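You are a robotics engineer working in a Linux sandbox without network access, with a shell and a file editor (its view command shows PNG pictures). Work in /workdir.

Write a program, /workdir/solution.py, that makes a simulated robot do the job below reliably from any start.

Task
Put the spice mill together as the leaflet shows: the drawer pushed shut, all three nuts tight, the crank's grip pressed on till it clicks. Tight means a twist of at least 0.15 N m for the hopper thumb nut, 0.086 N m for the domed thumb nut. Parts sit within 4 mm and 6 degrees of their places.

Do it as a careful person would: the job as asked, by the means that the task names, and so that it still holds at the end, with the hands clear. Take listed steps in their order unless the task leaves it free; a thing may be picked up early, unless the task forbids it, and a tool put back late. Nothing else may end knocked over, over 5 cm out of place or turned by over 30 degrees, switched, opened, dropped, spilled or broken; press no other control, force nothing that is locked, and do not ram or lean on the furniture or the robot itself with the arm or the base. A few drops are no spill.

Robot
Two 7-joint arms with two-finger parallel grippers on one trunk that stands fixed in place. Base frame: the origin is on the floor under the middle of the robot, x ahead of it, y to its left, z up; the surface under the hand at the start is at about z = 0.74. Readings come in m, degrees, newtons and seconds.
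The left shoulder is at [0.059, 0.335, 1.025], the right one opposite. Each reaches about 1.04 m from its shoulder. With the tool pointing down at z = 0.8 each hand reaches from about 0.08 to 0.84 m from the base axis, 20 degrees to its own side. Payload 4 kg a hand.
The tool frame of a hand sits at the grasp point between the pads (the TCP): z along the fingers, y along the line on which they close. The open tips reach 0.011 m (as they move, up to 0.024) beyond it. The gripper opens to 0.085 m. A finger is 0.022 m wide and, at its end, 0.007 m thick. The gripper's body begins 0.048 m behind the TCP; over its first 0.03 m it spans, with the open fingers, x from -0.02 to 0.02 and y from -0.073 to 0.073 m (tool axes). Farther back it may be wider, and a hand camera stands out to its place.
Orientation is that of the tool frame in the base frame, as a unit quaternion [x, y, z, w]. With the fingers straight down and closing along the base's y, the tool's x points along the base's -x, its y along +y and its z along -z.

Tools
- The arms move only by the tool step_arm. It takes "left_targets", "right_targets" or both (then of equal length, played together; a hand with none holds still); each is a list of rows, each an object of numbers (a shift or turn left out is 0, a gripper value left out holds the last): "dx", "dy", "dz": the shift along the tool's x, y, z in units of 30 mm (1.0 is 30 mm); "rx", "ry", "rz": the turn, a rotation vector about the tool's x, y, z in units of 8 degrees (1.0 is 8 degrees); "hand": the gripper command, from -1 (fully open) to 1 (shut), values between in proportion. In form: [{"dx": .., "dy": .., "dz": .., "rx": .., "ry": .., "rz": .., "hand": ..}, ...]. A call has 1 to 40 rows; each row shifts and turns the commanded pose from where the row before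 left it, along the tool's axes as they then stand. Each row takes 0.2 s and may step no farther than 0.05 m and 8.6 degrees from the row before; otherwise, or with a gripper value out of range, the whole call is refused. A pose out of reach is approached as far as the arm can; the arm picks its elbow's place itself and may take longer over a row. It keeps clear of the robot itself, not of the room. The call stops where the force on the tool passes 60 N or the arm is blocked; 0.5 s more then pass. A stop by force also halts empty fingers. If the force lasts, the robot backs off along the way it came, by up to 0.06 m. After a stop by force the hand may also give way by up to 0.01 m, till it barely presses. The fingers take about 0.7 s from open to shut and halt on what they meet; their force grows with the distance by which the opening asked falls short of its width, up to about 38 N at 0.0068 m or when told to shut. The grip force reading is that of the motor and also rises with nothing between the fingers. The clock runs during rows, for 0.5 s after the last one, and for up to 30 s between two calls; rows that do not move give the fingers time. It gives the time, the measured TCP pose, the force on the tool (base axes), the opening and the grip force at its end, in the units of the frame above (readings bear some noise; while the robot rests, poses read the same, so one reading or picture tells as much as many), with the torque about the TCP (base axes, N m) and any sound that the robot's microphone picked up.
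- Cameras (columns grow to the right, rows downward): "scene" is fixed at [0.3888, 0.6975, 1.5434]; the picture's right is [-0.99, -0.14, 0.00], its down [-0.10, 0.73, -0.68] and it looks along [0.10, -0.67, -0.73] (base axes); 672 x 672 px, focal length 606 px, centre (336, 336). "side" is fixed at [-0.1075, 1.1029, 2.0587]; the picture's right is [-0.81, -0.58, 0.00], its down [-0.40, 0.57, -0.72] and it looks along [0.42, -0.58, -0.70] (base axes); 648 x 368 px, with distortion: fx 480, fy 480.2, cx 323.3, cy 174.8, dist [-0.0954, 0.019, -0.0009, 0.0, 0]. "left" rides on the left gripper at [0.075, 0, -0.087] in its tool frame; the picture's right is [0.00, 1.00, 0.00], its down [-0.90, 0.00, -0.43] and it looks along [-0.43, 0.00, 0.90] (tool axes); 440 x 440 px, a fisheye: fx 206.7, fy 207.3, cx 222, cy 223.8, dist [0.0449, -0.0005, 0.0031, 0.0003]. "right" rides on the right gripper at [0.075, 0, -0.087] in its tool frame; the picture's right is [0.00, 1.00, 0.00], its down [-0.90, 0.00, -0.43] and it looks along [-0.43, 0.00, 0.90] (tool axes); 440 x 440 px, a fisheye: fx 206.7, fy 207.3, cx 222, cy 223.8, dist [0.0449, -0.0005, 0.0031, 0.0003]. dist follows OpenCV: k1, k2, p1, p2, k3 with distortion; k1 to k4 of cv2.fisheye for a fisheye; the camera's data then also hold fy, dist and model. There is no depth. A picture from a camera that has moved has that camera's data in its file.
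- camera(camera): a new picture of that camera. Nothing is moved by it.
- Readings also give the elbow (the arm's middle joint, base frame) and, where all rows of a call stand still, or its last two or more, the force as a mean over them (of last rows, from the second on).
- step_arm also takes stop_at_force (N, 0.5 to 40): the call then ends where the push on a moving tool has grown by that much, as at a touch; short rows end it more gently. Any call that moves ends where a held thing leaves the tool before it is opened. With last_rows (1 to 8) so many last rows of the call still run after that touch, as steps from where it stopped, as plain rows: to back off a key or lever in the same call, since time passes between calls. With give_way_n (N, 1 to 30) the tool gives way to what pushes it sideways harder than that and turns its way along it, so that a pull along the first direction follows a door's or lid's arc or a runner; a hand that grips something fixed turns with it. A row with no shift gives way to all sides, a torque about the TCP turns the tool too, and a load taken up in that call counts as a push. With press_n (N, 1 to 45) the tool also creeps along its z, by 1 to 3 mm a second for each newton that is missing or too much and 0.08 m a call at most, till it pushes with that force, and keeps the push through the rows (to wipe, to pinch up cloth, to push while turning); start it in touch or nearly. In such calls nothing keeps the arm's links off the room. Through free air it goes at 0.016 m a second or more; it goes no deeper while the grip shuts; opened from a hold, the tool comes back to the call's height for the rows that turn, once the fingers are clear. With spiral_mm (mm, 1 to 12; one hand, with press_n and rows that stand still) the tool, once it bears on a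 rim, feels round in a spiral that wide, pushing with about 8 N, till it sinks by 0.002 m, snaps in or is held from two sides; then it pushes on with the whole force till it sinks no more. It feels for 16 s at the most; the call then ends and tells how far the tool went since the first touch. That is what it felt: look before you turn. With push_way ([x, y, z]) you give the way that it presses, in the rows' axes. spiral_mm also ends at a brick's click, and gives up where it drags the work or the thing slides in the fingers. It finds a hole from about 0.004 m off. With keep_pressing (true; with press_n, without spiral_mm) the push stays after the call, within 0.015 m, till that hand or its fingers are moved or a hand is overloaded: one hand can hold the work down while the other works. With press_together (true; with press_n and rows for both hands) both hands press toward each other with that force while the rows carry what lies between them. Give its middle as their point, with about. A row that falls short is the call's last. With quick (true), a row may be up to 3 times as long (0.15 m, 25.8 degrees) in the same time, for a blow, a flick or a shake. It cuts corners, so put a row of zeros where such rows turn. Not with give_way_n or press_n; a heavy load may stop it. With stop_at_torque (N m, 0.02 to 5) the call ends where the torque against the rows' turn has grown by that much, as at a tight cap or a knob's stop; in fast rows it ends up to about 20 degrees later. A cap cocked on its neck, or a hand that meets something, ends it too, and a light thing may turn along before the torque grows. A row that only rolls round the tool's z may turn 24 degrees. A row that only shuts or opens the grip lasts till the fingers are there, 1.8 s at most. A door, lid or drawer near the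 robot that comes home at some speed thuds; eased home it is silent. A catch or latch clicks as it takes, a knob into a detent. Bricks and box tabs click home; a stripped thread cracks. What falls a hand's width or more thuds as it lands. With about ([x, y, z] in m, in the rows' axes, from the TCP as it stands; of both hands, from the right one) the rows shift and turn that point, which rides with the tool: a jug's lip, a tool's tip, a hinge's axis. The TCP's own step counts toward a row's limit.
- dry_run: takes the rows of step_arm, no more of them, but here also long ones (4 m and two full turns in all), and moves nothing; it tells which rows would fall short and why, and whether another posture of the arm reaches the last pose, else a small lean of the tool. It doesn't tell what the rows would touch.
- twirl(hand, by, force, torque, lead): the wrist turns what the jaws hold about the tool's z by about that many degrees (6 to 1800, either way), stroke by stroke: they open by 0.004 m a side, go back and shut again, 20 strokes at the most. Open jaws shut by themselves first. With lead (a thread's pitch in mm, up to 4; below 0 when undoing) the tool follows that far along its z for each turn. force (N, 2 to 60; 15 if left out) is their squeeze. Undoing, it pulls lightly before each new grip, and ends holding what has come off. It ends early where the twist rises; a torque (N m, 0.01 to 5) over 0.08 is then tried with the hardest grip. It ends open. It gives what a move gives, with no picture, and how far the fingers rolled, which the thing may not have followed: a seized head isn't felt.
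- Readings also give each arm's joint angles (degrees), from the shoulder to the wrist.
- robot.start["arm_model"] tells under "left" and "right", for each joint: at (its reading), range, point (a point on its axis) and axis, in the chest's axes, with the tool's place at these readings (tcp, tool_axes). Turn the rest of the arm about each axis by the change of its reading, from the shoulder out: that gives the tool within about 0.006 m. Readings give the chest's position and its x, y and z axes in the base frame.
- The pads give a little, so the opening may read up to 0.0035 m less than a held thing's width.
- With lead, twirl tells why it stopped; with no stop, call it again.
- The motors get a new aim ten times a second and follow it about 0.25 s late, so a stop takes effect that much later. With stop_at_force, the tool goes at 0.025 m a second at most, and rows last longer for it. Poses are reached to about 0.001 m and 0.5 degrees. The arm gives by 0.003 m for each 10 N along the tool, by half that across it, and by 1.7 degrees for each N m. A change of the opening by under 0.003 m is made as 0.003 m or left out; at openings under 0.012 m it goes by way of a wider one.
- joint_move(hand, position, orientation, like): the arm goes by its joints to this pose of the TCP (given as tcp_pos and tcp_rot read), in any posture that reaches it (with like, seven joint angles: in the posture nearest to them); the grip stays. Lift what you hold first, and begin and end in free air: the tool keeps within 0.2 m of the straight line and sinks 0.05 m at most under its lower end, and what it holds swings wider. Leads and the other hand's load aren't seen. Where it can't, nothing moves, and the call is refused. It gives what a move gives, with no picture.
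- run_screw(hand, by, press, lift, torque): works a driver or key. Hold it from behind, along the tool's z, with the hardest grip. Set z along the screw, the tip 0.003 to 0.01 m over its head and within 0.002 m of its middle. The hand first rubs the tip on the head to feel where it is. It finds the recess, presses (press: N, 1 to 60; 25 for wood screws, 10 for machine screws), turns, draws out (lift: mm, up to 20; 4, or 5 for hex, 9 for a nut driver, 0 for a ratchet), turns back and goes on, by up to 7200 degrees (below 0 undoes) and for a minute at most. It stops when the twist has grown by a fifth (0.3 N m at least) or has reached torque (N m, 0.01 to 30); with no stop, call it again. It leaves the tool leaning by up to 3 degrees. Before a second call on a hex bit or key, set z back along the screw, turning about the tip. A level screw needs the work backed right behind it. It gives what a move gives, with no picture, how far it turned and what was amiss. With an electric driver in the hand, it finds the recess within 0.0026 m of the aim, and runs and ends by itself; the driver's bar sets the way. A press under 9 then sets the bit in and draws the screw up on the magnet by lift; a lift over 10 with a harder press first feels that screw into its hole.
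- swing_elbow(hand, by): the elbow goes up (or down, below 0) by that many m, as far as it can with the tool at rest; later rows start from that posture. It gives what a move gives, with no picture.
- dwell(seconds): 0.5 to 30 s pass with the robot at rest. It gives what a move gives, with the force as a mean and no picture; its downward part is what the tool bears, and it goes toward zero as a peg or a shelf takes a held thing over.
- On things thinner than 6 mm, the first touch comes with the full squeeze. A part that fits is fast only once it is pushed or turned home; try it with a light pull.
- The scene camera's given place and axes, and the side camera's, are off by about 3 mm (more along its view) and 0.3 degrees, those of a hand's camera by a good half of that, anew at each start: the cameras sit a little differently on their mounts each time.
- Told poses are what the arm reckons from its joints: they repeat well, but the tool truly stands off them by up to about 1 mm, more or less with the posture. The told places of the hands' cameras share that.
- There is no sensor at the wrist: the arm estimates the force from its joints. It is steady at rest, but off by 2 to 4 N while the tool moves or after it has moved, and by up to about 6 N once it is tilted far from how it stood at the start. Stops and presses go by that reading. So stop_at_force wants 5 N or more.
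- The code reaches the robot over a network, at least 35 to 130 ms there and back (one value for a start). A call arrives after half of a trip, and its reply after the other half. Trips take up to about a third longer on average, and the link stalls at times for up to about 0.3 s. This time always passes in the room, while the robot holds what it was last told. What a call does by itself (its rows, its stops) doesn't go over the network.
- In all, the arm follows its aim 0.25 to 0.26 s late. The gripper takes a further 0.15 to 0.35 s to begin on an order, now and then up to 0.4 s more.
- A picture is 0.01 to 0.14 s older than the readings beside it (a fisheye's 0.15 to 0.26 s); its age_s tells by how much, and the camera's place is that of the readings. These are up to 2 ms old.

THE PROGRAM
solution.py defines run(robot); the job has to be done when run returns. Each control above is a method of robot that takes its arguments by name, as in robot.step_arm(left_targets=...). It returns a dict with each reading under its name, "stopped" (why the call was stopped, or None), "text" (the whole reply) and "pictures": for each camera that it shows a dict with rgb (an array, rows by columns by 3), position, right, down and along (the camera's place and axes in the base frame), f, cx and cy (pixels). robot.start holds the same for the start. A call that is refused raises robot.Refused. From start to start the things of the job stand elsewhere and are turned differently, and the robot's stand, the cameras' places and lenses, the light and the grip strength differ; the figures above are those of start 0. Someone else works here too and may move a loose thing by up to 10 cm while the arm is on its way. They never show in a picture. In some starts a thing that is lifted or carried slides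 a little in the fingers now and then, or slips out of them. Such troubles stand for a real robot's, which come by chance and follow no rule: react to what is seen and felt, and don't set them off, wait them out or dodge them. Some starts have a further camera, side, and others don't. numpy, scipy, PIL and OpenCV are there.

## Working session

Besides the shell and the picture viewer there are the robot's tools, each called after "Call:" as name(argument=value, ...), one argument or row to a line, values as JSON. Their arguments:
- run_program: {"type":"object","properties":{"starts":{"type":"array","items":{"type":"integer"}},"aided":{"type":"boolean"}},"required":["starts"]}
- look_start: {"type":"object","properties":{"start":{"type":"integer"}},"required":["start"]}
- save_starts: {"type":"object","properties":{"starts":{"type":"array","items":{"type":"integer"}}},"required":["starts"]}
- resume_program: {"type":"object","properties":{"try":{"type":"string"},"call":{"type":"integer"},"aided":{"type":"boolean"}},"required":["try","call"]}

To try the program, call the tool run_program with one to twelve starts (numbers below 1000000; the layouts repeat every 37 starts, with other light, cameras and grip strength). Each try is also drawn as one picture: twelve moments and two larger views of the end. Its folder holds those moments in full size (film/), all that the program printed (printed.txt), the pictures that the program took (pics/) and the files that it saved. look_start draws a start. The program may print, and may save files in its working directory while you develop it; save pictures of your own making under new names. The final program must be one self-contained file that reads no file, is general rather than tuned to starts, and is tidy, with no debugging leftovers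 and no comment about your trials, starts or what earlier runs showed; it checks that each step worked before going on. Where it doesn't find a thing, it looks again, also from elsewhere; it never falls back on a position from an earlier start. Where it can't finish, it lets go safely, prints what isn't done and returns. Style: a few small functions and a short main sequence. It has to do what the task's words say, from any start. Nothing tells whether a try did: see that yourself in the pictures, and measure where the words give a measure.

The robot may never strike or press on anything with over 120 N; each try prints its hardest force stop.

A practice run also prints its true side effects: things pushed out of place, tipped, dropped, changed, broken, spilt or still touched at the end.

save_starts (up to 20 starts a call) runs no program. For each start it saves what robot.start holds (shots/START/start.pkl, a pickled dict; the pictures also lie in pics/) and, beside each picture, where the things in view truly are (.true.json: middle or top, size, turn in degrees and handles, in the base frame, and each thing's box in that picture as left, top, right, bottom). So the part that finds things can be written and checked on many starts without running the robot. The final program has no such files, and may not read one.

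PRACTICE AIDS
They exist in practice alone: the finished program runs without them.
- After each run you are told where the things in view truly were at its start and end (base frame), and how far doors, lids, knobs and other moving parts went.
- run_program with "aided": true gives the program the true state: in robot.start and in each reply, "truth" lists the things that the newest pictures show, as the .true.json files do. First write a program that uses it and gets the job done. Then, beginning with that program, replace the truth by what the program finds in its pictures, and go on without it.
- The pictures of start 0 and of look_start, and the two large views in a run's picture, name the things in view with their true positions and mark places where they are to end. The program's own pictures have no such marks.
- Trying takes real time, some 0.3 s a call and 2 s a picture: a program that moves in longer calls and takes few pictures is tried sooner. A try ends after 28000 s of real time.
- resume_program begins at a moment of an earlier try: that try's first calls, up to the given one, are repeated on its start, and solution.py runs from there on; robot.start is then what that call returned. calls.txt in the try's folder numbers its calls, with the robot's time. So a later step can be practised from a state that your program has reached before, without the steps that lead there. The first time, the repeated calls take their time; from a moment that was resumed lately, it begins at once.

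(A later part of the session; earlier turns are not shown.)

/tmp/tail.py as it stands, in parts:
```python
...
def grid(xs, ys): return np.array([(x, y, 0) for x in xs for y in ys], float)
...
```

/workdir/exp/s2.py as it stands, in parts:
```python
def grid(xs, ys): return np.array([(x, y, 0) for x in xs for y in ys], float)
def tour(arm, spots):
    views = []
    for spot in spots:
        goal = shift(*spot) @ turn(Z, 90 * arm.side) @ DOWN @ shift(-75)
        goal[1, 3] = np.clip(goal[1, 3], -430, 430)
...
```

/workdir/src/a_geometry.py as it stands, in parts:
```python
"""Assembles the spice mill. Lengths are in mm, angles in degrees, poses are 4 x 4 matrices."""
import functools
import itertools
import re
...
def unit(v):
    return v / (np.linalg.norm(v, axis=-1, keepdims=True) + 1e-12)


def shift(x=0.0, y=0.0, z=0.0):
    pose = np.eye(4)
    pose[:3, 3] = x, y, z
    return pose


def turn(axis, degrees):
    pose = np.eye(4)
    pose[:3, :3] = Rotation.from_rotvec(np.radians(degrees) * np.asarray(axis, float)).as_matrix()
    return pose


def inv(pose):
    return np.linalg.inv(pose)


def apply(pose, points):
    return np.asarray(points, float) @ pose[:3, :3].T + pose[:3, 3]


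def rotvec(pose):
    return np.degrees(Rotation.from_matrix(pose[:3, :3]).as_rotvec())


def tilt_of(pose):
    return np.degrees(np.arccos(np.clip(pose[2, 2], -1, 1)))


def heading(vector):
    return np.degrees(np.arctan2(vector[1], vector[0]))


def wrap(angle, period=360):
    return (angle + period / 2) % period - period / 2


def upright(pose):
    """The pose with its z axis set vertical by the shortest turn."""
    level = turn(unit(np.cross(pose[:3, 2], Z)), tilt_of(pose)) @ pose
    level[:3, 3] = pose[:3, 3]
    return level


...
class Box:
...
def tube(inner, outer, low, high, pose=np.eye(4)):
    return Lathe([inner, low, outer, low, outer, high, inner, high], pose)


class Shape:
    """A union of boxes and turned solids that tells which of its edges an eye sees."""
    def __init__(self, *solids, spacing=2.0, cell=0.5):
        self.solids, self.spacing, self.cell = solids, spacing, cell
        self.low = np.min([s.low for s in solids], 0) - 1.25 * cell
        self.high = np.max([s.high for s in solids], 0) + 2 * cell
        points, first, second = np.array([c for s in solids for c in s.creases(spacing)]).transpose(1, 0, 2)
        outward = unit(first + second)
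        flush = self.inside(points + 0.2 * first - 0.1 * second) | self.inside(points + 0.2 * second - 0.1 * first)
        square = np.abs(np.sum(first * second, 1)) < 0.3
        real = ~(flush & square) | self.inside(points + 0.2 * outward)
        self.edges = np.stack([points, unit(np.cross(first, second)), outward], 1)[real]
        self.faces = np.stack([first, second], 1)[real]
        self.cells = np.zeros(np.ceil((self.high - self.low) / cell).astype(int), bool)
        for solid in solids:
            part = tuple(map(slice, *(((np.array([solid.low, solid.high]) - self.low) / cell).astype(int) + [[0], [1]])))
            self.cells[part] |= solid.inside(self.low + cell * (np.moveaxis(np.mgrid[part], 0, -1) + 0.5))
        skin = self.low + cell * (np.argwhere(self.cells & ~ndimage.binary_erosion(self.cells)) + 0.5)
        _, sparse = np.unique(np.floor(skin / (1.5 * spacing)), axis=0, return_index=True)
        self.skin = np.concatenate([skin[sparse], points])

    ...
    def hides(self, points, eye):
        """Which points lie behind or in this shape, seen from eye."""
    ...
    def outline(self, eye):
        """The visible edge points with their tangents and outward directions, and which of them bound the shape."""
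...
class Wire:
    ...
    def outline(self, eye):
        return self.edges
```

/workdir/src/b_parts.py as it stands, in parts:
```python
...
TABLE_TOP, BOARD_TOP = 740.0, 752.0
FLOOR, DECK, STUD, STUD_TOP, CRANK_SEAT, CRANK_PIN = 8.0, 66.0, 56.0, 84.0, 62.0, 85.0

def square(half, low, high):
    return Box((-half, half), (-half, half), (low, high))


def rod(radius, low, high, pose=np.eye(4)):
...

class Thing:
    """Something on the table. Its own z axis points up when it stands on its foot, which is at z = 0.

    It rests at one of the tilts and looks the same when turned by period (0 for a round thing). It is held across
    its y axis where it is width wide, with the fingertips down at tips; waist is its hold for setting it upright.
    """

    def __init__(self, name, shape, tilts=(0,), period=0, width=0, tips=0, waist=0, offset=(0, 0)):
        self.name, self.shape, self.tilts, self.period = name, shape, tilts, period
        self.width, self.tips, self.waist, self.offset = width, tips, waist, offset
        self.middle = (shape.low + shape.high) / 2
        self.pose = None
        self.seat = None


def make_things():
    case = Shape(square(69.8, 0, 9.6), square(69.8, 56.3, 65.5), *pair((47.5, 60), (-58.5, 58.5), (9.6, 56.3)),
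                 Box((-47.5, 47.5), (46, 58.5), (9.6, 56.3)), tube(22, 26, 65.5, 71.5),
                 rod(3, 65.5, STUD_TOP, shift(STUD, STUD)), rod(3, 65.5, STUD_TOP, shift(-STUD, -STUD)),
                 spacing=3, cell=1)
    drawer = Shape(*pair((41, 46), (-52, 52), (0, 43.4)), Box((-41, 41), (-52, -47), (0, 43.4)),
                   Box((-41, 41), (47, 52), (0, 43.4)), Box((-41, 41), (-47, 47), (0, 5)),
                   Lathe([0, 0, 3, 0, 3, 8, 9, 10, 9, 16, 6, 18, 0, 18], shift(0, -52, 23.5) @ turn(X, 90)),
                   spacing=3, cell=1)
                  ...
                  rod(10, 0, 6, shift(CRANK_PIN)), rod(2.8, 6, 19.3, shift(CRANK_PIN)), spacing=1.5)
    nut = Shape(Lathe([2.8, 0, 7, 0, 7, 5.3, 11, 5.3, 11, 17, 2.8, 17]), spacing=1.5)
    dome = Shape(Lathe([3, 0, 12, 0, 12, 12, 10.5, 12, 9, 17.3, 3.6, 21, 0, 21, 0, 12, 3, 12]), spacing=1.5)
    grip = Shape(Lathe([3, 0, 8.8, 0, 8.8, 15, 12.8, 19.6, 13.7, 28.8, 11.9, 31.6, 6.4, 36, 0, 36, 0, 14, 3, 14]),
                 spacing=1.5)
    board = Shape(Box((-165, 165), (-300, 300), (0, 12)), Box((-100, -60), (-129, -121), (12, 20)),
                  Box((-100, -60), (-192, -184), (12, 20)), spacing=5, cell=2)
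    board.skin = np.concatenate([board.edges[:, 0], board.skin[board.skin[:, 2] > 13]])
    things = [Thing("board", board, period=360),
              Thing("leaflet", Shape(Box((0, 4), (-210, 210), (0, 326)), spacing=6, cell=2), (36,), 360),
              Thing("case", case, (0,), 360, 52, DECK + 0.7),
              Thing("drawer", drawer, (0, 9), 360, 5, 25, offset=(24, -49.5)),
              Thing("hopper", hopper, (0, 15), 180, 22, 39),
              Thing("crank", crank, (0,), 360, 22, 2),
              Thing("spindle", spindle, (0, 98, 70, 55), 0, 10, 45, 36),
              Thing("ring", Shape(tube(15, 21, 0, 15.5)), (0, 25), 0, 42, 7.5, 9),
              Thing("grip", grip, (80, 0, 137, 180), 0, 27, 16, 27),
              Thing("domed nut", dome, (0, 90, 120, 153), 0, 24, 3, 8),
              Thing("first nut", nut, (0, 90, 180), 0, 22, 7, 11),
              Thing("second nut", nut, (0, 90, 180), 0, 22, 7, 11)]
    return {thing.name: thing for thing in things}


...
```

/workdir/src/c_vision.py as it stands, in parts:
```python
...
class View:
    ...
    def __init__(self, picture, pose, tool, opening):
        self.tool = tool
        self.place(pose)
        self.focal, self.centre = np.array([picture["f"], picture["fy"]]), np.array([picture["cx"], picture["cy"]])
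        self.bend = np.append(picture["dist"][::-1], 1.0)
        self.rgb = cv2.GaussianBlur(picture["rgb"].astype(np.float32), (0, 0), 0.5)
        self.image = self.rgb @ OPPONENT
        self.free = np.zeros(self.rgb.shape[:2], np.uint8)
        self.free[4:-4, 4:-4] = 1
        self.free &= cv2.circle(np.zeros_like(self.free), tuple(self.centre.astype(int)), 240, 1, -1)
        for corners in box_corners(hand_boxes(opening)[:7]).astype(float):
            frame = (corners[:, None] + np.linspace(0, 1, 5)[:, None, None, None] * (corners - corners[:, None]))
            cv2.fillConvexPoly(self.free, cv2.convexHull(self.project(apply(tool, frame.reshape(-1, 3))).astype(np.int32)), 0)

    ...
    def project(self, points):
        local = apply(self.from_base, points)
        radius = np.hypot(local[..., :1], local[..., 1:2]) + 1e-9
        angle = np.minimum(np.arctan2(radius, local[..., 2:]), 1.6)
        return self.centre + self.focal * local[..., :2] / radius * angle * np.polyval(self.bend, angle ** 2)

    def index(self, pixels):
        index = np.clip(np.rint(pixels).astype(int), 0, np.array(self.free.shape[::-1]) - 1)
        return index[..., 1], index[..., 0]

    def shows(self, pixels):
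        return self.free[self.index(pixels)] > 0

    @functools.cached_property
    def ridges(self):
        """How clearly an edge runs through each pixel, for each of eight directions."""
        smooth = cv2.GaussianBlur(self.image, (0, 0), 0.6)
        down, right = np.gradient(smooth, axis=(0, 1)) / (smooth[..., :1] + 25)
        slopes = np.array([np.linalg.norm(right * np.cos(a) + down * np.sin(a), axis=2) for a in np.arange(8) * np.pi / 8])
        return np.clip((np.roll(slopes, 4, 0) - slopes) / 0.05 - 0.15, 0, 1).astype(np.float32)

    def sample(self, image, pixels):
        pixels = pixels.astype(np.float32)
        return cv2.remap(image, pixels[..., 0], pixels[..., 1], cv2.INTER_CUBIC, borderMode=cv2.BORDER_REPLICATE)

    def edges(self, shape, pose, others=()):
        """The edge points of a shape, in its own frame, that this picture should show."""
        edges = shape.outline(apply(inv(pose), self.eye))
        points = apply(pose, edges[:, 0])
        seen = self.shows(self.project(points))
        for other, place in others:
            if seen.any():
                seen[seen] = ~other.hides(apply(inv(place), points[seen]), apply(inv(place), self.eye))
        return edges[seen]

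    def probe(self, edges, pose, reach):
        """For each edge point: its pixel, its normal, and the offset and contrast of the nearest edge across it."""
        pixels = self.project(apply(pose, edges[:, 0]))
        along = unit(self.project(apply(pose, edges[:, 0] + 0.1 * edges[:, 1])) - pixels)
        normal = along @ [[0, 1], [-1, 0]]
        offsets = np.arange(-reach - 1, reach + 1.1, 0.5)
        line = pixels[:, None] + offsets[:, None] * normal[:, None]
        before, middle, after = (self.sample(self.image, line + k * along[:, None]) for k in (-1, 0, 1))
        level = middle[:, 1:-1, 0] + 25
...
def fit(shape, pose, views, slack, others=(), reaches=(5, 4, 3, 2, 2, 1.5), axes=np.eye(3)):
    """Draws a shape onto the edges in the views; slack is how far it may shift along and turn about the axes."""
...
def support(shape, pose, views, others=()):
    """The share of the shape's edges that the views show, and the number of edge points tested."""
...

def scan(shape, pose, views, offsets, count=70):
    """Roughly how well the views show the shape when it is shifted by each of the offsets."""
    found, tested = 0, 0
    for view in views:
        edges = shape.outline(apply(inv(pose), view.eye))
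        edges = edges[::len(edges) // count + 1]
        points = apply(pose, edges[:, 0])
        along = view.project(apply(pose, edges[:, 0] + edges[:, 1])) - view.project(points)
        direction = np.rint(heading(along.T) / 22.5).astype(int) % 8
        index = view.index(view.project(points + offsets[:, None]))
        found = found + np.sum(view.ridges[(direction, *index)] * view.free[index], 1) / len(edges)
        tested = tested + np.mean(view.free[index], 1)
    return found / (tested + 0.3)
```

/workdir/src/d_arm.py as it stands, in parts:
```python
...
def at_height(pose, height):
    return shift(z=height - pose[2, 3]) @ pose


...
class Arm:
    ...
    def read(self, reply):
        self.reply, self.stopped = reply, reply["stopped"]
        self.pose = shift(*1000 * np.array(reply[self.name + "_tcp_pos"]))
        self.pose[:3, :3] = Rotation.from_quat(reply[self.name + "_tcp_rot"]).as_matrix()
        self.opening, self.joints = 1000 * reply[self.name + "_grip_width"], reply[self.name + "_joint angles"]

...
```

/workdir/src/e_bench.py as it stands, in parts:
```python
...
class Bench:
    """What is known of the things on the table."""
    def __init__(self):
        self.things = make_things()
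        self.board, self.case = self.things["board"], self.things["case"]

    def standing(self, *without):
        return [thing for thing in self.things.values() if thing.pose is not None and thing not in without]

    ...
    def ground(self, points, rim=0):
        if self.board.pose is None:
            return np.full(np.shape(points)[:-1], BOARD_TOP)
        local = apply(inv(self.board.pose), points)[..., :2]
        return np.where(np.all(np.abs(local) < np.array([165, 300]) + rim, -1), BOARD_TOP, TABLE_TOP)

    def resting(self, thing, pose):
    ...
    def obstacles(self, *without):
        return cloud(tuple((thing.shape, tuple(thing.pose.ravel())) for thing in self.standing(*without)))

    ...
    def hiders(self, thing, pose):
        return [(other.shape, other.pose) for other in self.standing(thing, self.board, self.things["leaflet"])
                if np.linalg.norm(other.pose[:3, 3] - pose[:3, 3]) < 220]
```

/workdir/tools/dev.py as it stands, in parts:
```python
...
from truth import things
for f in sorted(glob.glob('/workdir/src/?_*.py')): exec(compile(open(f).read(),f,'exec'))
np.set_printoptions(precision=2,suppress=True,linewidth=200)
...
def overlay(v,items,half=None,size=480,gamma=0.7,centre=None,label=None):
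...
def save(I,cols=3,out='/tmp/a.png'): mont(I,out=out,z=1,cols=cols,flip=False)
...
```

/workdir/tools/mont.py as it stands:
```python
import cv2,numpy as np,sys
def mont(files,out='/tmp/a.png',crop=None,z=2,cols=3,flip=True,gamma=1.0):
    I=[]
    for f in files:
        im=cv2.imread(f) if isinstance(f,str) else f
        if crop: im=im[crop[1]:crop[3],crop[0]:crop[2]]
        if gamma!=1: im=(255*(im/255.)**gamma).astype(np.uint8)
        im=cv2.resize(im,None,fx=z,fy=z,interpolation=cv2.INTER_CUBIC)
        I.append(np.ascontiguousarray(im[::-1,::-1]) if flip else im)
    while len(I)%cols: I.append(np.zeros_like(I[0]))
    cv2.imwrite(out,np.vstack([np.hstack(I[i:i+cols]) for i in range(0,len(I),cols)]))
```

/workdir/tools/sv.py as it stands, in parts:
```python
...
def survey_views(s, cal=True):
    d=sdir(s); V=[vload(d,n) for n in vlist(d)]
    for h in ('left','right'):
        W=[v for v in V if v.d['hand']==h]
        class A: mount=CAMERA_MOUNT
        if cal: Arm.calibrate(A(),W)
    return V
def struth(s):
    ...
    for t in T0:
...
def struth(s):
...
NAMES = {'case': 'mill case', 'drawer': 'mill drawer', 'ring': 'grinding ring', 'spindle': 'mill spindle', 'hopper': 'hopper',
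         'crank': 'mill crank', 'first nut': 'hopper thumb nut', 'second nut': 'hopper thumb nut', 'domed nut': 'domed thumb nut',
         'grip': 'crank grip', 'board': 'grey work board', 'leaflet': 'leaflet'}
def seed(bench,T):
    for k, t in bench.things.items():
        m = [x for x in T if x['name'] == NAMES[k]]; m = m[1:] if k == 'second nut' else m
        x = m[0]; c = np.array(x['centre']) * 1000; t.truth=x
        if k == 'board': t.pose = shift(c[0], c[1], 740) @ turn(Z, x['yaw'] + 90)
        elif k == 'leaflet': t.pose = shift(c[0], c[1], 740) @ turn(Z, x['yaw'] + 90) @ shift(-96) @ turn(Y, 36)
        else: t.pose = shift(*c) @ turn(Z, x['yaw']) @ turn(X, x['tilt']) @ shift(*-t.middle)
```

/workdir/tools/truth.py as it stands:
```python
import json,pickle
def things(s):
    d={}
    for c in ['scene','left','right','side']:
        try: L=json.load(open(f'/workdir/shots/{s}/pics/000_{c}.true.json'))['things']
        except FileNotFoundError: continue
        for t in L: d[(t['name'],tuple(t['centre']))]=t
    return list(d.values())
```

```bash
cd /workdir; python3 - <<'EOF'
p='src/a_geometry.py'; s=open(p).read()
s=s.replace('''        return edges[seen]


class Wire:''','''        return edges[seen]

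    @functools.cache
    def sketch(self, direction):
        """A sparse outline as seen from afar in a direction."""
        edges = self.outline(self.middle + 300 * unit(np.array(direction)))
        return edges[::len(edges) // 70 + 1]


class Wire:''')
s=s.replace('''        points, first, second = np.array([c for s in solids''','''        self.middle = (self.low + self.high) / 2
        points, first, second = np.array([c for s in solids''')
s=s.replace('''def upright(pose):''','''def grid(xs, ys):
    return np.array([(x, y, 0) for x in xs for y in ys], float)


def upright(pose):''')
open(p,'w').write(s)

p='src/c_vision.py'; s=open(p).read()
s=s[:s.index('def scan(')]+'''def scan(shape, pose, views, offsets):
    """Roughly how well the views show the shape when it is shifted by each of the offsets."""
    found, tested = 0, 0
    for view in views:
        edges = shape.sketch(tuple(np.rint(5 * unit(apply(inv(pose), view.eye) - shape.middle))))
        points = apply(pose, edges[:, 0])
        along = view.project(apply(pose, edges[:, 0] + edges[:, 1])) - view.project(points)
        direction = np.rint(heading(along.T) / 22.5).astype(int) % 8
        index = view.index(view.project(points + offsets[:, None]))
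        found = found + np.mean(view.ridges[(direction, *index)] * view.free[index], 1)
        tested = tested + np.mean(view.free[index], 1)
    return found / (tested + 0.3)
'''
s=s.replace('''        self.free = np.zeros(''','''        self.warmth = np.log((self.rgb[..., 0] + 10) / (self.rgb[..., 2] + 10))
        self.free = np.zeros(''')
s=s.replace('''    def sample(self''','''    @functools.cached_property
    def knots(self):
        """Where edges of all directions lie close together, as round a small thing."""
        return np.sort([cv2.GaussianBlur(ridge, (0, 0), 5) for ridge in self.ridges], 0)[:4].mean(0)

    def sees(self, points, others=()):
        seen = self.shows(self.project(points))
        for other, place in others:
            if seen.any():
                seen[seen] = ~other.hides(apply(inv(place), points[seen]), apply(inv(place), self.eye))
        return seen

    def sample(self''')
s=s.replace('''        points = apply(pose, edges[:, 0])
        seen = self.shows(self.project(points))
        for other, place in others:
            if seen.any():
                seen[seen] = ~other.hides(apply(inv(place), points[seen]), apply(inv(place), self.eye))
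        return edges[seen]
''','''        return edges[self.sees(apply(pose, edges[:, 0]), others)]
''')
open(p,'w').write(s)

p='src/b_parts.py'; s=open(p).read()
a=s.index('class Thing:'); b=s.index('def make_things')
s=s[:a]+'''@dataclasses.dataclass(eq=False)
class Thing:
    """Something on the table. Its own z axis points up when it stands on its foot, which is at z = 0."""

    name: str
    shape: Shape
    warmth: float = 0  # its colour, as the logarithm of red over blue
    radius: float = 0  # of its body
    period: int = 0  # it looks the same when turned by this angle; 0 for a round thing
    tilts: tuple = (0,)  # at which it can lie
    width: float = 0  # between the fingers
    tips: float = 0  # the height of the fingertips when it is held from above
    waist: float = 0  # the height at which it is held from the side
    pose: np.ndarray = None  # None while it is not known where it is
    seat: np.ndarray = None  # its pose in the case, once it is mounted

    @property
    def core(self):
        return np.array([0, 0, self.shape.middle[2] if self.warmth else 8])


'''+s[b:]
a=s.index('    things = [Thing('); b=s.index('    return {thing.name')
s=s[:a]+'''    leaflet = Shape(Box((0, 4), (-210, 210), (0, 326)), spacing=6, cell=2)
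    things = [Thing("board", board), Thing("leaflet", leaflet),
              Thing("case", case, 0.5, 70, 360, width=52, tips=DECK + 0.7),
              Thing("drawer", drawer, 0.65, 46, 360, width=5, tips=25),
              Thing("hopper", hopper, 1.05, 41, 180, width=22, tips=39),
              Thing("grip", grip, 0.68, 14, 0, (80, 0, 138, 180), 27, 16, 27),
              Thing("domed nut", dome, 1.05, 12, 0, (0, 90, 120, 150), 24, 3, 8),
              Thing("crank", crank, 0, 11, 360, width=22, tips=2),
              Thing("ring", Shape(tube(15, 21, 0, 15.5)), 0, 21, 0, (0, 90), 42, 7.5, 9),
              Thing("spindle", spindle, 0, 14, 0, (0, 98, 70, 57), 10, 45, 36),
              Thing("first nut", nut, 0, 11, 0, (0, 90, 180), 22, 7, 11),
              Thing("second nut", nut, 0, 11, 0, (0, 90, 180), 22, 7, 11)]
'''+s[b:]
open(p,'w').write(s)
p='src/a_geometry.py'; s=open(p).read()
s=s.replace('import functools\n','import dataclasses\nimport functools\n'); open(p,'w').write(s)

p='src/e_bench.py'; s=open(p).read()
s=s.replace('''        local = apply(inv(self.board.pose), points)[..., :2]
        return np.where(np.all(np.abs(local) < np.array([165, 300]) + rim, -1), BOARD_TOP, TABLE_TOP)
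''','''        x, y, _ = np.moveaxis(apply(inv(self.board.pose), points), -1, 0)
        on_rail = (np.abs(x + 80) < 20 + rim) & (np.abs(np.abs(y + 156.5) - 31.5) < 4 + rim)
        return np.where((np.abs(x) < 165 + rim) & (np.abs(y) < 300 + rim), BOARD_TOP + 8 * on_rail, TABLE_TOP)
''')
s=s.replace('''        self.board, self.case = self.things["board"], self.things["case"]''','''        self.board, self.leaflet, self.case, *self.parts = self.things.values()''')
s=s.replace('self.things["leaflet"])','self.leaflet)')
open(p,'w').write(s)
EOF
sed -i 's/t\.middle/t.shape.middle/g' tools/sv.py tools/harness.py
cat > src/f_search.py <<'EOF'


# ---------------------------------------------------------------- finding things in pictures

def find_sheet(thing, guesses, views, span, step):
    """Finds the board or the leaflet within span of one of the guesses."""
    offsets, scored = grid(*[np.arange(-span, span + 1, step)] * 2), []
    for pose in guesses:
        scores = scan(thing.shape, pose, views, offsets)
        scored.append((scores.max(), shift(*offsets[scores.argmax()]) @ pose))
    scored.sort(key=lambda item: -item[0])
    poses = [fit(thing.shape, pose, views, [8, 8, 0.01, 0.01, 0.01, 2]) for _, pose in scored[:10]]
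    thing.pose = max(poses, key=lambda pose: support(thing.shape, pose, views)[0])


def find_board(bench, views):
    middles = grid(np.arange(420, 750, 90), np.arange(-100, 300, 90)) + TABLE_TOP * Z
    find_sheet(bench.board, [shift(*p) @ turn(Z, yaw) for p in middles for yaw in range(-12, 13, 2)], views, 42, 7)


def find_leaflet(bench, views):
    guesses = [bench.board.pose @ shift(*p) @ turn(Z, yaw) @ turn(Y, 36)
               for p in grid((215, 275), range(-210, 160, 60)) for yaw in range(-14, 15, 2)]
    find_sheet(bench.leaflet, guesses, views, 30, 5)


def likeness(thing, warmth):
    return np.exp(-((warmth - thing.warmth) / 0.35) ** 4)


def likely_spots(bench, thing, views):
    """Where the views agree on the thing's colour or, for a grey thing, on a knot of edges; the best first."""
    xs, ys = np.arange(-260, 300, 4), np.arange(-500, 470, 4)
    points = apply(bench.board.pose, grid(xs, ys))
    points[:, 2] = np.minimum(bench.ground(points), BOARD_TOP) + thing.core[2]
    hiders = [(other.shape, other.pose) for other in bench.standing(thing) if other.radius > 30]
    total, count = 0, 0
    for view in views:
        index = view.index(view.project(points))
        sign = likeness(thing, view.warmth) * (1 if thing.warmth else 5 * view.knots)
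        weight = view.sees(points, hiders) * unit(view.eye - points)[:, 2] ** 2
        total, count = total + weight * np.log(sign[index] + 0.05), count + weight
    signs = np.exp((total - 0.6) / (count + 0.2)) * (apply(inv(bench.leaflet.pose), points - thing.core)[:, 0] < 5)
    signs *= bench.obstacles(thing, bench.board, bench.leaflet)[1].query(points, distance_upper_bound=20)[0] > 8
    signs = cv2.GaussianBlur(signs.reshape(len(xs), -1), (0, 0), thing.radius / 8)
    peaks = np.flatnonzero((signs == ndimage.maximum_filter(signs, thing.radius // 2)) & (signs > 0.08))
    return points[peaks[np.argsort(-signs.flat[peaks])]][:3 if thing.warmth else 7]


def ways_to_lie(bench, thing, spot):
    """The poses that the thing may have with its core at spot, also tipped over the board's edge."""
    local = apply(inv(bench.board.pose), spot)[:2]
    axis = np.argmax(np.abs(local) - (165, 300))
    hinge = np.cross(Z, bench.board.pose[:3, axis]) * np.sign(local[axis])
    at_edge = abs(abs(local[axis]) - (165, 300)[axis]) < thing.radius + 12
    step = np.clip(350 / np.abs(thing.shape.high).max(), 6, 20)
    for tip, tilt in itertools.product(np.array([0, 0.5, 1])[:3 if at_edge else 1] * min(30, 800 / thing.radius), thing.tilts):
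        for yaw in np.arange(0, 360 if tilt % 180 else thing.period or 1, step):
            yield shift(*spot) @ turn(hinge, tip) @ turn(Z, yaw) @ turn(Y, tilt) @ shift(*-thing.core)


def nearest_views(bench, thing, spot, views, count=4):
    points = spot + grid(*[(-thing.radius, 0, thing.radius)] * 2)
    hiders = bench.hiders(thing, shift(*spot))
    worth = [view.sees(points, hiders).mean() / np.linalg.norm(view.eye - spot) for view in views]
    return [views[k] for k in np.argsort(worth)[::-1][:count] if worth[k] > 0.4 * max(worth)]


def credit(bench, thing, pose, views):
    """How well edges and colour bear out that the thing has this pose."""
    hiders, body = bench.hiders(thing, pose), apply(pose, 0.85 * thing.shape.skin[::7] + 0.15 * thing.shape.middle)
    warmth = np.concatenate([[]] + [view.warmth[view.index(view.project(body[view.sees(body, hiders)]))] for view in views])
    return support(thing.shape, pose, views, hiders)[0] * likeness(thing, np.median(warmth)) if len(warmth) else 0


def match(bench, thing, spot, views, tries=5):
    """The pose of the thing near spot that the views bear out best, with its credit."""
    views, scored = nearest_views(bench, thing, spot, views), []
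    if not views:
        return 0, None
    offsets = grid(*[np.linspace(-1, 1, 11) * (8 + thing.radius / 4)] * 2)
    for pose in ways_to_lie(bench, thing, spot):
        points = apply(pose, thing.shape.edges[::len(thing.shape.edges) // 80 + 1, 0])
        offsets[:, 2] = np.max(bench.ground(points + offsets[:, None], -1.5) - points[:, 2], 1)
        scores = scan(thing.shape, pose, views[:3], offsets)
        scored.append((scores.max(), shift(*offsets[scores.argmax()]) @ pose))
    scored.sort(key=lambda item: -item[0])
    poses = [fit(thing.shape, pose, views, [4, 4, 1, 2, 2, 5], bench.hiders(thing, pose), (3, 3, 2, 2, 1.5, 1.5))
             for _, pose in scored[:tries]]
    return max(((credit(bench, thing, pose, views), pose) for pose in poses), key=lambda item: item[0])
EOF
cat > /tmp/t4.py <<'EOF'
import sys; sys.path.insert(0,'/workdir/tools')
from sv import *
B=Bench()
for s in eval(sys.argv[1]):
    V=survey_views(s); TR=struth(s); seed(B,TR); true={k:t.pose for k,t in B.things.items()}
    for t in B.things.values(): t.pose=None
    t0=time.time(); find_board(B,V[:4]); B.board.pose=fit(B.board.shape,B.board.pose,V,[8,8,.01,.01,.01,2]); find_leaflet(B,V[2:]); d=inv(true['leaflet'])@B.leaflet.pose
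    print(s,'leaflet',d[:3,3].round(),rotvec(d).round(),'%.2f %d'%support(B.leaflet.shape,B.leaflet.pose,V[2:]),'%.0fs'%(time.time()-t0))
    for t in [B.case]+B.parts:
        t0=time.time(); S=likely_spots(B,t,V[2:]); M=[match(B,t,p,V[2:]) for p in S]
        if not M: print('   ',t.name,'no spots'); continue
        k=int(np.argmax([m[0] for m in M])); t.pose=M[k][1]; c=apply(t.pose,t.shape.middle)
        x=min([x for x in TR if x['name']==NAMES[t.name]],key=lambda x:np.linalg.norm(np.array(x['centre'])*1000-c)); e=c-np.array(x['centre'])*1000
        bad=np.linalg.norm(e)>4 or abs(tilt_of(t.pose)-x['tilt'])>6 or t.period and abs(wrap(heading(t.pose[:3,0])-x['yaw'],t.period))>4
        print('   ',t.name.ljust(10),k,[round(100*m[0]) for m in M],e.round(1),round(tilt_of(t.pose)),x['tilt'],'%.0fs'%(time.time()-t0),'BAD'*bool(bad))
EOF
export OMP_NUM_THREADS=1; python3 /tmp/t4.py [37,39] > /tmp/o0 & python3 /tmp/t4.py [42,44] > /tmp/o1; wait; cat /tmp/o0 /tmp/o1
```

```text
37 leaflet [ 2. -1.  1.] [ 0. -0. -0.] 0.63 591 9s
    case       1 [15, 56, 3] [-1.7  2.   0.8] 1 0 6s 
    drawer     0 [66, 17, 0] [1.  0.4 0.3] 0 0 5s 
    hopper     0 [77, 0] [-0.6  1.1  0.5] 0 0 3s 
    grip       1 [18, 81, 39] [-0.5 -0.  -0.1] 79 78 3s 
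    domed nut  0 [71, 0, 0] [ 1.2 -0.3  0.6] 1 0 3s 
    crank      1 [24, 69, 24, 44, 36, 19, 28] [-0.5  0.4  0.4] 0 0 8s 
    ring       2 [29, 18, 74, 27, 33, 25, 19] [-0.   0.5  0.3] 1 0 4s 
    spindle    2 [22, 30, 64, 39, 8, 27, 33] [ 1.  -0.6 -0.2] 0 0 13s 
    first nut  1 [50, 66, 40, 35, 35, 30, 29] [ 1.5 -0.3  0. ] 1 0 4s 
    second nut 0 [50, 40, 35, 35, 30, 29, 23] [-3.6  0.8 -0.6] 91 90 4s 
39 leaflet [ 2. -2.  2.] [ 0. -0. -0.] 0.67 621 9s
    case       1 [3, 23, 10] [-197.1  124.4   -0.2] 3 0 5s BAD
    drawer     0 [28, 25, 25] [ 152.6 -142.8    0. ] 1 0 3s BAD
    hopper     0 [69, 0, 0] [-1.3  0.7  0.9] 0 0 4s 
    grip       1 [21, 73, 27] [-1.7  2.1  0.9] 78 78 3s 
    domed nut  0 [63, 16, 7] [-1.7  1.9  2. ] 1 0 2s 
    crank      1 [24, 69, 33, 17, 39, 33, 23] [-0.8  0.8 -0.3] 0 0 8s 
    ring       2 [30, 38, 73, 15, 19, 22, 32] [-0.5  0.9  0.3] 0 0 4s 
    spindle    2 [26, 17, 69, 42, 32, 41, 23] [0.3 0.4 1. ] 56 55 14s 
    first nut  1 [66, 77, 38, 24, 23, 25, 33] [ 0.3 -0.3  1.3] 0 0 3s 
    second nut 0 [66, 38, 24, 23, 25, 33, 22] [-0.8  1.1  1.2] 1 0 4s 
42 leaflet [ 2. -0.  2.] [ 0. -0. -0.] 0.74 443 9s
    case       2 [11, 15, 17] [-145.7  315.3  -10.9] 1 0 6s BAD
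    drawer     0 [59, 23, 24] [-0.7 -1.   0.2] 1 0 3s 
    hopper     2 [16, 13, 58] [-0.7  0.4  1.3] 5 5 5s 
    grip       2 [24, 25, 28] [105.4 197.2  -0.2] 79 78 3s BAD
    domed nut  1 [15, 19, 17] [149.4 286.1  -6.7] 60 0 4s BAD
    crank      0 [63, 31, 18, 16, 39, 18, 24] [-1.4 -0.1 -0.6] 0 0 6s 
    ring       0 [84, 19, 21, 28, 17, 25, 19] [ 0.6 -0.7  0.6] 1 0 4s 
    spindle    2 [20, 19, 52, 0, 29, 35, 18] [ 0.5  0.2 -0.5] 98 97 10s 
    first nut  0 [66, 60, 35, 13, 22, 24, 0] [-0.5  1.1  0.1] 1 0 3s 
    second nut 0 [60, 35, 13, 22, 24, 0, 17] [-1.1  1.2 -0.2] 1 0 3s 
44 leaflet [ 2. -0.  1.] [-0.  0.  0.] 0.72 448 10s
    case       1 [15, 70, 7] [ 0.5 -0.4 -0.3] 0 0 4s 
    drawer     0 [62, 13, 15] [ 1.3  0.1 -0.9] 0 0 3s 
    hopper     0 [65] [ 0.2  0.5 -0.3] 0 0 2s 
    grip       1 [8, 73, 34] [ 0.3 -0.3 -1.5] 78 78 3s 
    domed nut  0 [66, 0, 1] [0.5 0.3 0. ] 1 0 2s 
    crank      0 [67, 37, 20, 14, 32, 22, 30] [ 0.6 -0.3 -1.7] 1 0 8s 
    ring       0 [69, 26, 14, 17, 25, 24, 13] [ 1.   0.5 -0.8] 1 0 4s 
    spindle    1 [14, 61, 24, 32, 8, 38, 29] [ 1.5  0.7 -1.9] 97 97 16s 
    first nut  0 [63, 56, 26, 31, 41, 23, 22] [0.6 0.1 0.1] 1 0 4s 
    second nut 0 [56, 26, 31, 41, 23, 22, 24] [ 0.2  1.3 -0.2] 1 0 4s 
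```

```bash
cd /workdir; python3 - <<'EOF'
p='src/c_vision.py'; s=open(p).read()
s=s.replace("self.warmth = np.log((self.rgb[..., 0] + 10) / (self.rgb[..., 2] + 10))","self.tint = -np.diff(np.log(self.rgb + 10), axis=2)")
open(p,'w').write(s)
p='src/b_parts.py'; s=open(p).read()
s=s.replace("warmth: float = 0  # its colour, as the logarithm of red over blue","tint: tuple = GREY")
s=s.replace("if self.warmth else 8","if self.tint is not GREY else 8")
s=s.replace('case, 0.5,','case, WALNUT,').replace('drawer, 0.65,','drawer, BEECH,').replace('hopper, 1.05,','hopper, BRASS,').replace('grip, 0.68,','grip, BEECH,').replace('dome, 1.05,','dome, BRASS,')
s=s.replace('crank, 0, 11','crank, GREY, 11').replace('15.5)), 0, 21','15.5)), GREY, 21').replace('spindle, 0, 14','spindle, GREY, 14').replace('nut, 0, 11','nut, GREY, 11')
s=s.replace("\n\n\ndef square(","\nGREY, WALNUT, BEECH, BRASS = (0, 0), (0.28, 0.2), (0.26, 0.38), (0.23, 0.8)  # log of red / green and green / blue\n\n\ndef square(")
open(p,'w').write(s)
p='src/f_search.py'; s=open(p).read()
s=s.replace('''def likeness(thing, warmth):
    return np.exp(-((warmth - thing.warmth) / 0.35) ** 4)''','''def likeness(thing, tint):
    return np.exp(-np.sum(((tint - thing.tint) / (0.17, 0.25 + thing.tint[1] / 5)) ** 4, -1))''')
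s=s.replace("likeness(thing, view.warmth) * (1 if thing.warmth else 5 * view.knots)","likeness(thing, view.tint) * (5 * view.knots if thing.tint is GREY else 1)")
s=s.replace("[:3 if thing.warmth else 7]","[:7 if thing.tint is GREY else 4]")
s=s.replace('''    warmth = np.concatenate([[]] + [view.warmth[view.index(view.project(body[view.sees(body, hiders)]))] for view in views])
    return support(thing.shape, pose, views, hiders)[0] * likeness(thing, np.median(warmth)) if len(warmth) else 0''','''    tints = np.concatenate([view.tint[view.index(view.project(body[view.sees(body, hiders)]))] for view in views])
    return support(thing.shape, pose, views, hiders)[0] * likeness(thing, np.median(tints, 0)) if len(tints) else 0''')
s=s.replace("    signs *= bench.obs","    signs *= np.abs(points[:, 1]) < 500\n    signs *= bench.obs")
s=s.replace("    peaks = np.flat","    DBG.append(signs)\n    peaks = np.flat")
open(p,'w').write(s)
EOF
echo "DBG=[]" >> tools/sv.py; sed -i 's/^for f in sorted(glob/DBG=[]\nfor f in sorted(glob/' tools/dev.py; sed -i '$d' tools/sv.py
cat > /tmp/t5.py <<'EOF'
import sys; sys.path.insert(0,'/workdir/tools')
from sv import *
B=Bench(); I=[]
for s in [39,42,47]:
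    V=survey_views(s); TR=struth(s); seed(B,TR); true={k:t.pose for k,t in B.things.items()}
    for t in [B.case]+B.parts: t.pose=None
    for t in [B.case]+B.parts[:6]:
        S=likely_spots(B,t,V[2:]); im=cv2.resize(cv2.applyColorMap((np.clip(DBG[-1],0,1)*255).astype(np.uint8),cv2.COLORMAP_JET),None,fx=1.5,fy=1.5)
        for p,c in [(p,(0,0,0)) for p in S]+[(apply(true[t.name],t.core),(255,255,255))]:
            q=apply(inv(B.board.pose),p); cv2.circle(im,(int((q[1]+500)/4*1.5),int((q[0]+260)/4*1.5)),3,c,1)
        t.pose=true[t.name]; I.append(im)
save([I[k+7*j] for k in range(7) for j in range(3)],cols=3)
EOF
python3 /tmp/t5.py
```

```text
(no output)
```

View /tmp/a.png

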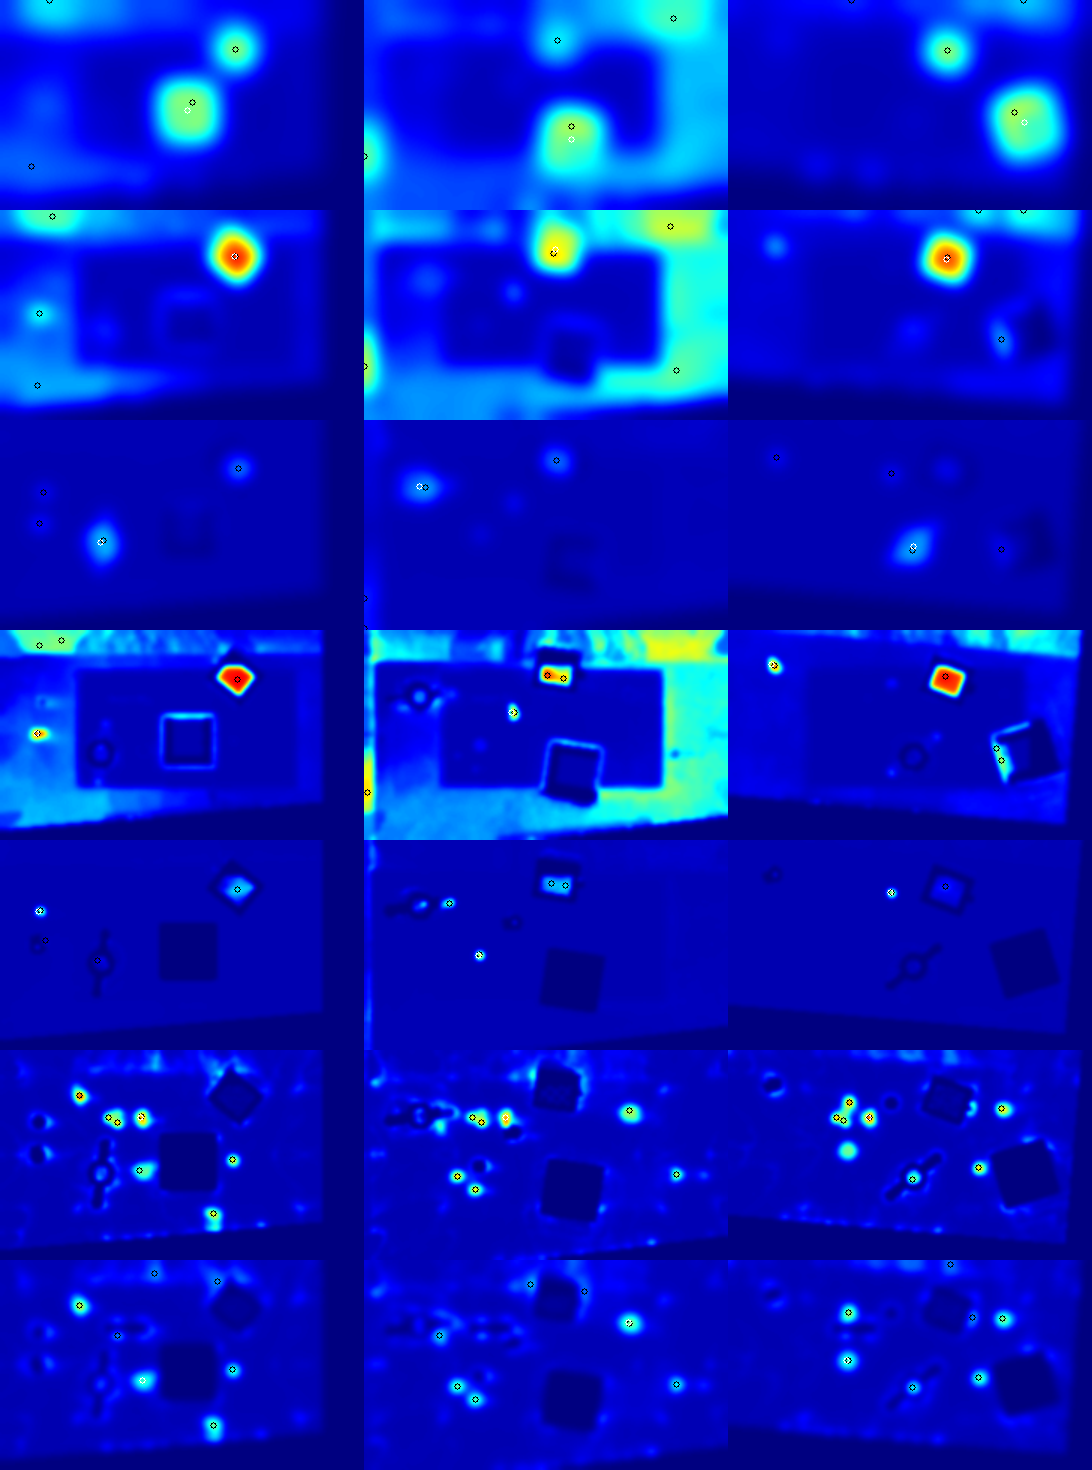

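```bash
cd /workdir; python3 - <<'EOF'
p='src/f_search.py'; s=open(p).read()
s=s.replace('''def likeness(''','''def colour_cast(bench, views):
    """The tint in which the views show the grey board."""
    points = apply(bench.board.pose, grid(range(-150, 151, 20), range(-280, 281, 20)) + 12 * Z)
    return np.median(np.concatenate([view.tints(points) for view in views]), 0)


def likeness(''')
s=s.replace("(5 * view.knots if thing.tint is GREY else 1)","(5 * view.knots if thing.radius < 30 else 1)")
s=s.replace('''    signs *= np.abs(points[:, 1]) < 500
''','''    signs *= np.abs(points[:, 1]) < 500
    for other in bench.standing(thing):
        signs *= np.linalg.norm(points - apply(other.pose, other.core), axis=1) > 1.2 * other.radius
''')
s=s.replace("(0, 0), thing.radius / 8)","(0, 0), thing.radius ** 1.3 / 20)")
s=s.replace("(signs > 0.08)","(signs > 0.06)")
s=s.replace("np.concatenate([view.tint[view.index(view.project(body[view.sees(body, hiders)]))] for view in views])","np.concatenate([view.tints(body, hiders) for view in views])")
s=s.replace("np.linspace(-1, 1, 11) * (8 + thing.radius / 4)","np.linspace(-1, 1, 13 if thing.radius > 30 else 9) * (5 + thing.radius / 3)")
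open(p,'w').write(s)
p='src/c_vision.py'; s=open(p).read()
s=s.replace('''    def sample(self''','''    def tints(self, points, others=()):
        return self.tint[self.index(self.project(points[self.sees(points, others)]))]

    def sample(self''')
open(p,'w').write(s)
p='src/b_parts.py'; s=open(p).read()
s=s.replace("(0, 0), (0.28, 0.2), (0.26, 0.38), (0.23, 0.8)","(0.01, 0.02), (0.29, 0.22), (0.27, 0.39), (0.25, 0.8)")
open(p,'w').write(s)
p='/tmp/t4.py'; s=open(p).read()
s=s.replace("    print(s,'leaflet'","""    for h in ('left','right'):
        W=[v for v in V if v.d['hand']==h]; c=colour_cast(B,W)
        for v in W: v.tint-=c
    print(s,'leaflet'""")
s=s.replace("print('   ',t.name.ljust(10)","MM=sorted(m[0] for m in M); (bad or MM[-1]<0.55 or len(M)>1 and MM[-1]-MM[-2]<0.15 and t.name!='first nut') and print('   ',t.name.ljust(10)")
open(p,'w').write(s)
EOF
export OMP_NUM_THREADS=1; python3 /tmp/t4.py "range(37,43)" > /tmp/o0 & python3 /tmp/t4.py "range(43,49)" > /tmp/o1; wait; cat /tmp/o0 /tmp/o1
```

```text
37 leaflet [ 2. -1.  1.] [ 0. -0. -0.] 0.63 591 9s
    case       0 [66, 16, 2, 9] [0.8 0.5 0.9] 1 0 8s BAD
    second nut 0 [50, 40, 28, 31, 17, 20, 21] [-3.6  0.8 -0.5] 91 90 4s 
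38 leaflet [2. 3. 2.] [-0. -0.  0.] 0.63 477 12s
    drawer     0 [69, 5, 6, 6] [ 1.3  3.2 -2.4] 1 0 5s BAD
    second nut 0 [53, 33, 34, 24, 20, 22, 33] [1.2 1.6 0. ] 1 0 3s 
39 leaflet [ 2. -2.  2.] [ 0. -0. -0.] 0.67 621 9s
40 leaflet [3. 1. 2.] [ 0. -0. -0.] 0.63 488 10s
    case       0 [63, 21, 3, 6] [-0.1 -0.3  1.7] 1 0 8s BAD
    grip       0 [77, 4, 29, 33] [ 0.   1.  -1.9] 82 90 4s BAD
41 leaflet [2. 1. 2.] [-0.  0.  0.] 0.75 466 9s
42 leaflet [ 2. -0.  2.] [ 0. -0. -0.] 0.74 443 9s
    case       0 [64, 27, 16, 3] [1.4 0.3 0.4] 1 0 7s BAD
43 leaflet [ 2. -0.  2.] [ 0. -0. -0.] 0.71 566 9s
44 leaflet [ 2. -0.  1.] [-0.  0.  0.] 0.72 448 10s
45 leaflet [2. 1. 2.] [-0. -0.  0.] 0.71 528 9s
46 leaflet [ 4. -5.  3.] [ 0. -0. -0.] 0.59 633 10s
    case       0 [53, 13, 3, 1] [0.2 0.3 0.6] 3 0 6s BAD
    grip       0 [64, 28, 13, 38] [ 1.2  0.5 -0.5] 80 90 3s BAD
    ring       1 [24, 54, 15, 25, 23, 32, 24] [2.6 0.7 0.1] 1 0 4s 
47 leaflet [ 1. -1.  1.] [-0. -0.  0.] 0.76 560 9s
48 leaflet [ 4. -1.  3.] [ 1.  0. -1.] 0.67 509 10s
```

```bash
cd /workdir; cat > /tmp/t6.py <<'EOF'
import sys; sys.path.insert(0,'/workdir/tools')
from sv import *
B=Bench()
def ev(shape,pose,views,others):
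    F=[]
    for view in views:
        edges = view.edges(shape, pose, others)
        if len(edges):
            _, _, offset, contrast = view.probe(edges, pose, 1.5)
            F.append(np.clip(contrast / 0.05 - 0.15, 0, 1) * np.exp(-(offset / 1.1) ** 2))
    return np.concatenate(F)
for s in eval(sys.argv[1]):
    V=survey_views(s); seed(B,struth(s)); c=B.case; c.pose=at_height(c.pose,752); H=B.hiders(c,c.pose)
    p=fit(c.shape,c.pose,V,[3,3,.01,.01,.01,2],H); F=[ev(c.shape,p@turn(Z,k),V,H) for k in (0,90,180,270)]
    print(s,round(F[0].mean(),2),[[round((f-th).sum()-(F[0]-th).sum()) for f in F[1:]] for th in (0.3,0.45)],[round(1000*(f.mean()-F[0].mean())) for f in F[1:]])
    if s==42: save([overlay(v,[(c.shape,p)],size=400) for v in V[4:]],cols=4)
EOF
export OMP_NUM_THREADS=1; python3 /tmp/t6.py "range(37,49)" > /tmp/o0 & python3 /tmp/t6.py "STARTS[12:]" > /tmp/o1; wait; cat /tmp/o0 /tmp/o1
```

```text
37 0.62 [[-33, -27, -101], [-45, -23, -102]] [-15, -5, -26]
38 0.62 [[-142, 14, -93], [-151, 3, -92]] [-34, -2, -19]
39 0.63 [[-91, 1, -70], [-100, -10, -80]] [-24, -5, -20]
40 0.63 [[-165, -46, -165], [-161, -41, -159]] [-42, -9, -41]
41 0.67 [[-148, 8, -149], [-155, 0, -154]] [-38, -2, -37]
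42 0.59 [[-204, -55, -156], [-198, -51, -155]] [-44, -11, -35]
43 0.64 [[-134, -15, -188], [-131, -15, -178]] [-33, -4, -44]
44 0.65 [[-186, -12, -170], [-196, -24, -180]] [-47, -9, -44]
45 0.71 [[-123, -7, -130], [-141, -17, -146]] [-36, -7, -36]
46 0.55 [[-49, 10, -54], [-61, -2, -65]] [-16, -2, -16]
47 0.64 [[-127, -20, -201], [-131, -21, -199]] [-34, -6, -49]
48 0.63 [[-102, -47, -118], [-100, -41, -115]] [-23, -8, -26]
12 0.67 [[-242, -18, -206], [-248, -22, -216]] [-60, -6, -54]
13 0.54 [[-84, -20, -104], [-98, -17, -116]] [-28, -4, -32]
14 0.67 [[-133, -8, -193], [-136, -9, -193]] [-32, -2, -44]
15 0.63 [[-152, -30, -138], [-153, -38, -139]] [-43, -13, -39]
16 0.64 [[-55, 31, -42], [-61, 22, -55]] [-27, 4, -28]
17 0.6 [[-43, -20, -53], [-44, -15, -48]] [-20, -5, -19]
18 0.66 [[-89, -51, -166], [-80, -50, -150]] [-14, -10, -27]
19 0.69 [[-56, 5, -58], [-51, 5, -50]] [-17, 2, -15]
20 0.66 [[-135, -66, -155], [-139, -62, -156]] [-32, -13, -35]
21 0.63 [[-158, -28, -135], [-160, -36, -141]] [-46, -13, -42]
22 0.62 [[-88, -36, -92], [-97, -36, -99]] [-25, -9, -25]
23 0.63 [[-118, -15, -102], [-125, -21, -113]] [-54, -11, -50]
24 0.63 [[-126, -25, -160], [-131, -25, -162]] [-31, -6, -38]
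25 0.68 [[-121, 0, -150], [-136, 6, -163]] [-38, 4, -45]
26 0.63 [[-102, -44, -78], [-85, -38, -66]] [-28, -13, -23]
28 0.7 [[-247, -59, -203], [-257, -57, -215]] [-61, -12, -52]
29 0.74 [[-213, -42, -173], [-211, -44, -174]] [-49, -11, -41]
30 0.66 [[-118, -5, -120], [-125, -11, -125]] [-35, -5, -34]
31 0.53 [[-110, -18, -161], [-117, -17, -164]] [-34, -5, -46]
32 0.54 [[-109, 9, -126], [-118, 2, -133]] [-35, -1, -39]
33 0.55 [[-78, 27, -44], [-77, 19, -47]] [-17, 3, -11]
34 0.57 [[-60, 20, -125], [-66, 10, -116]] [-18, 0, -28]
35 0.66 [[-124, -11, -107], [-116, -7, -102]] [-23, 0, -21]
36 0.64 [[-63, -7, -69], [-66, -11, -69]] [-21, -5, -22]
```

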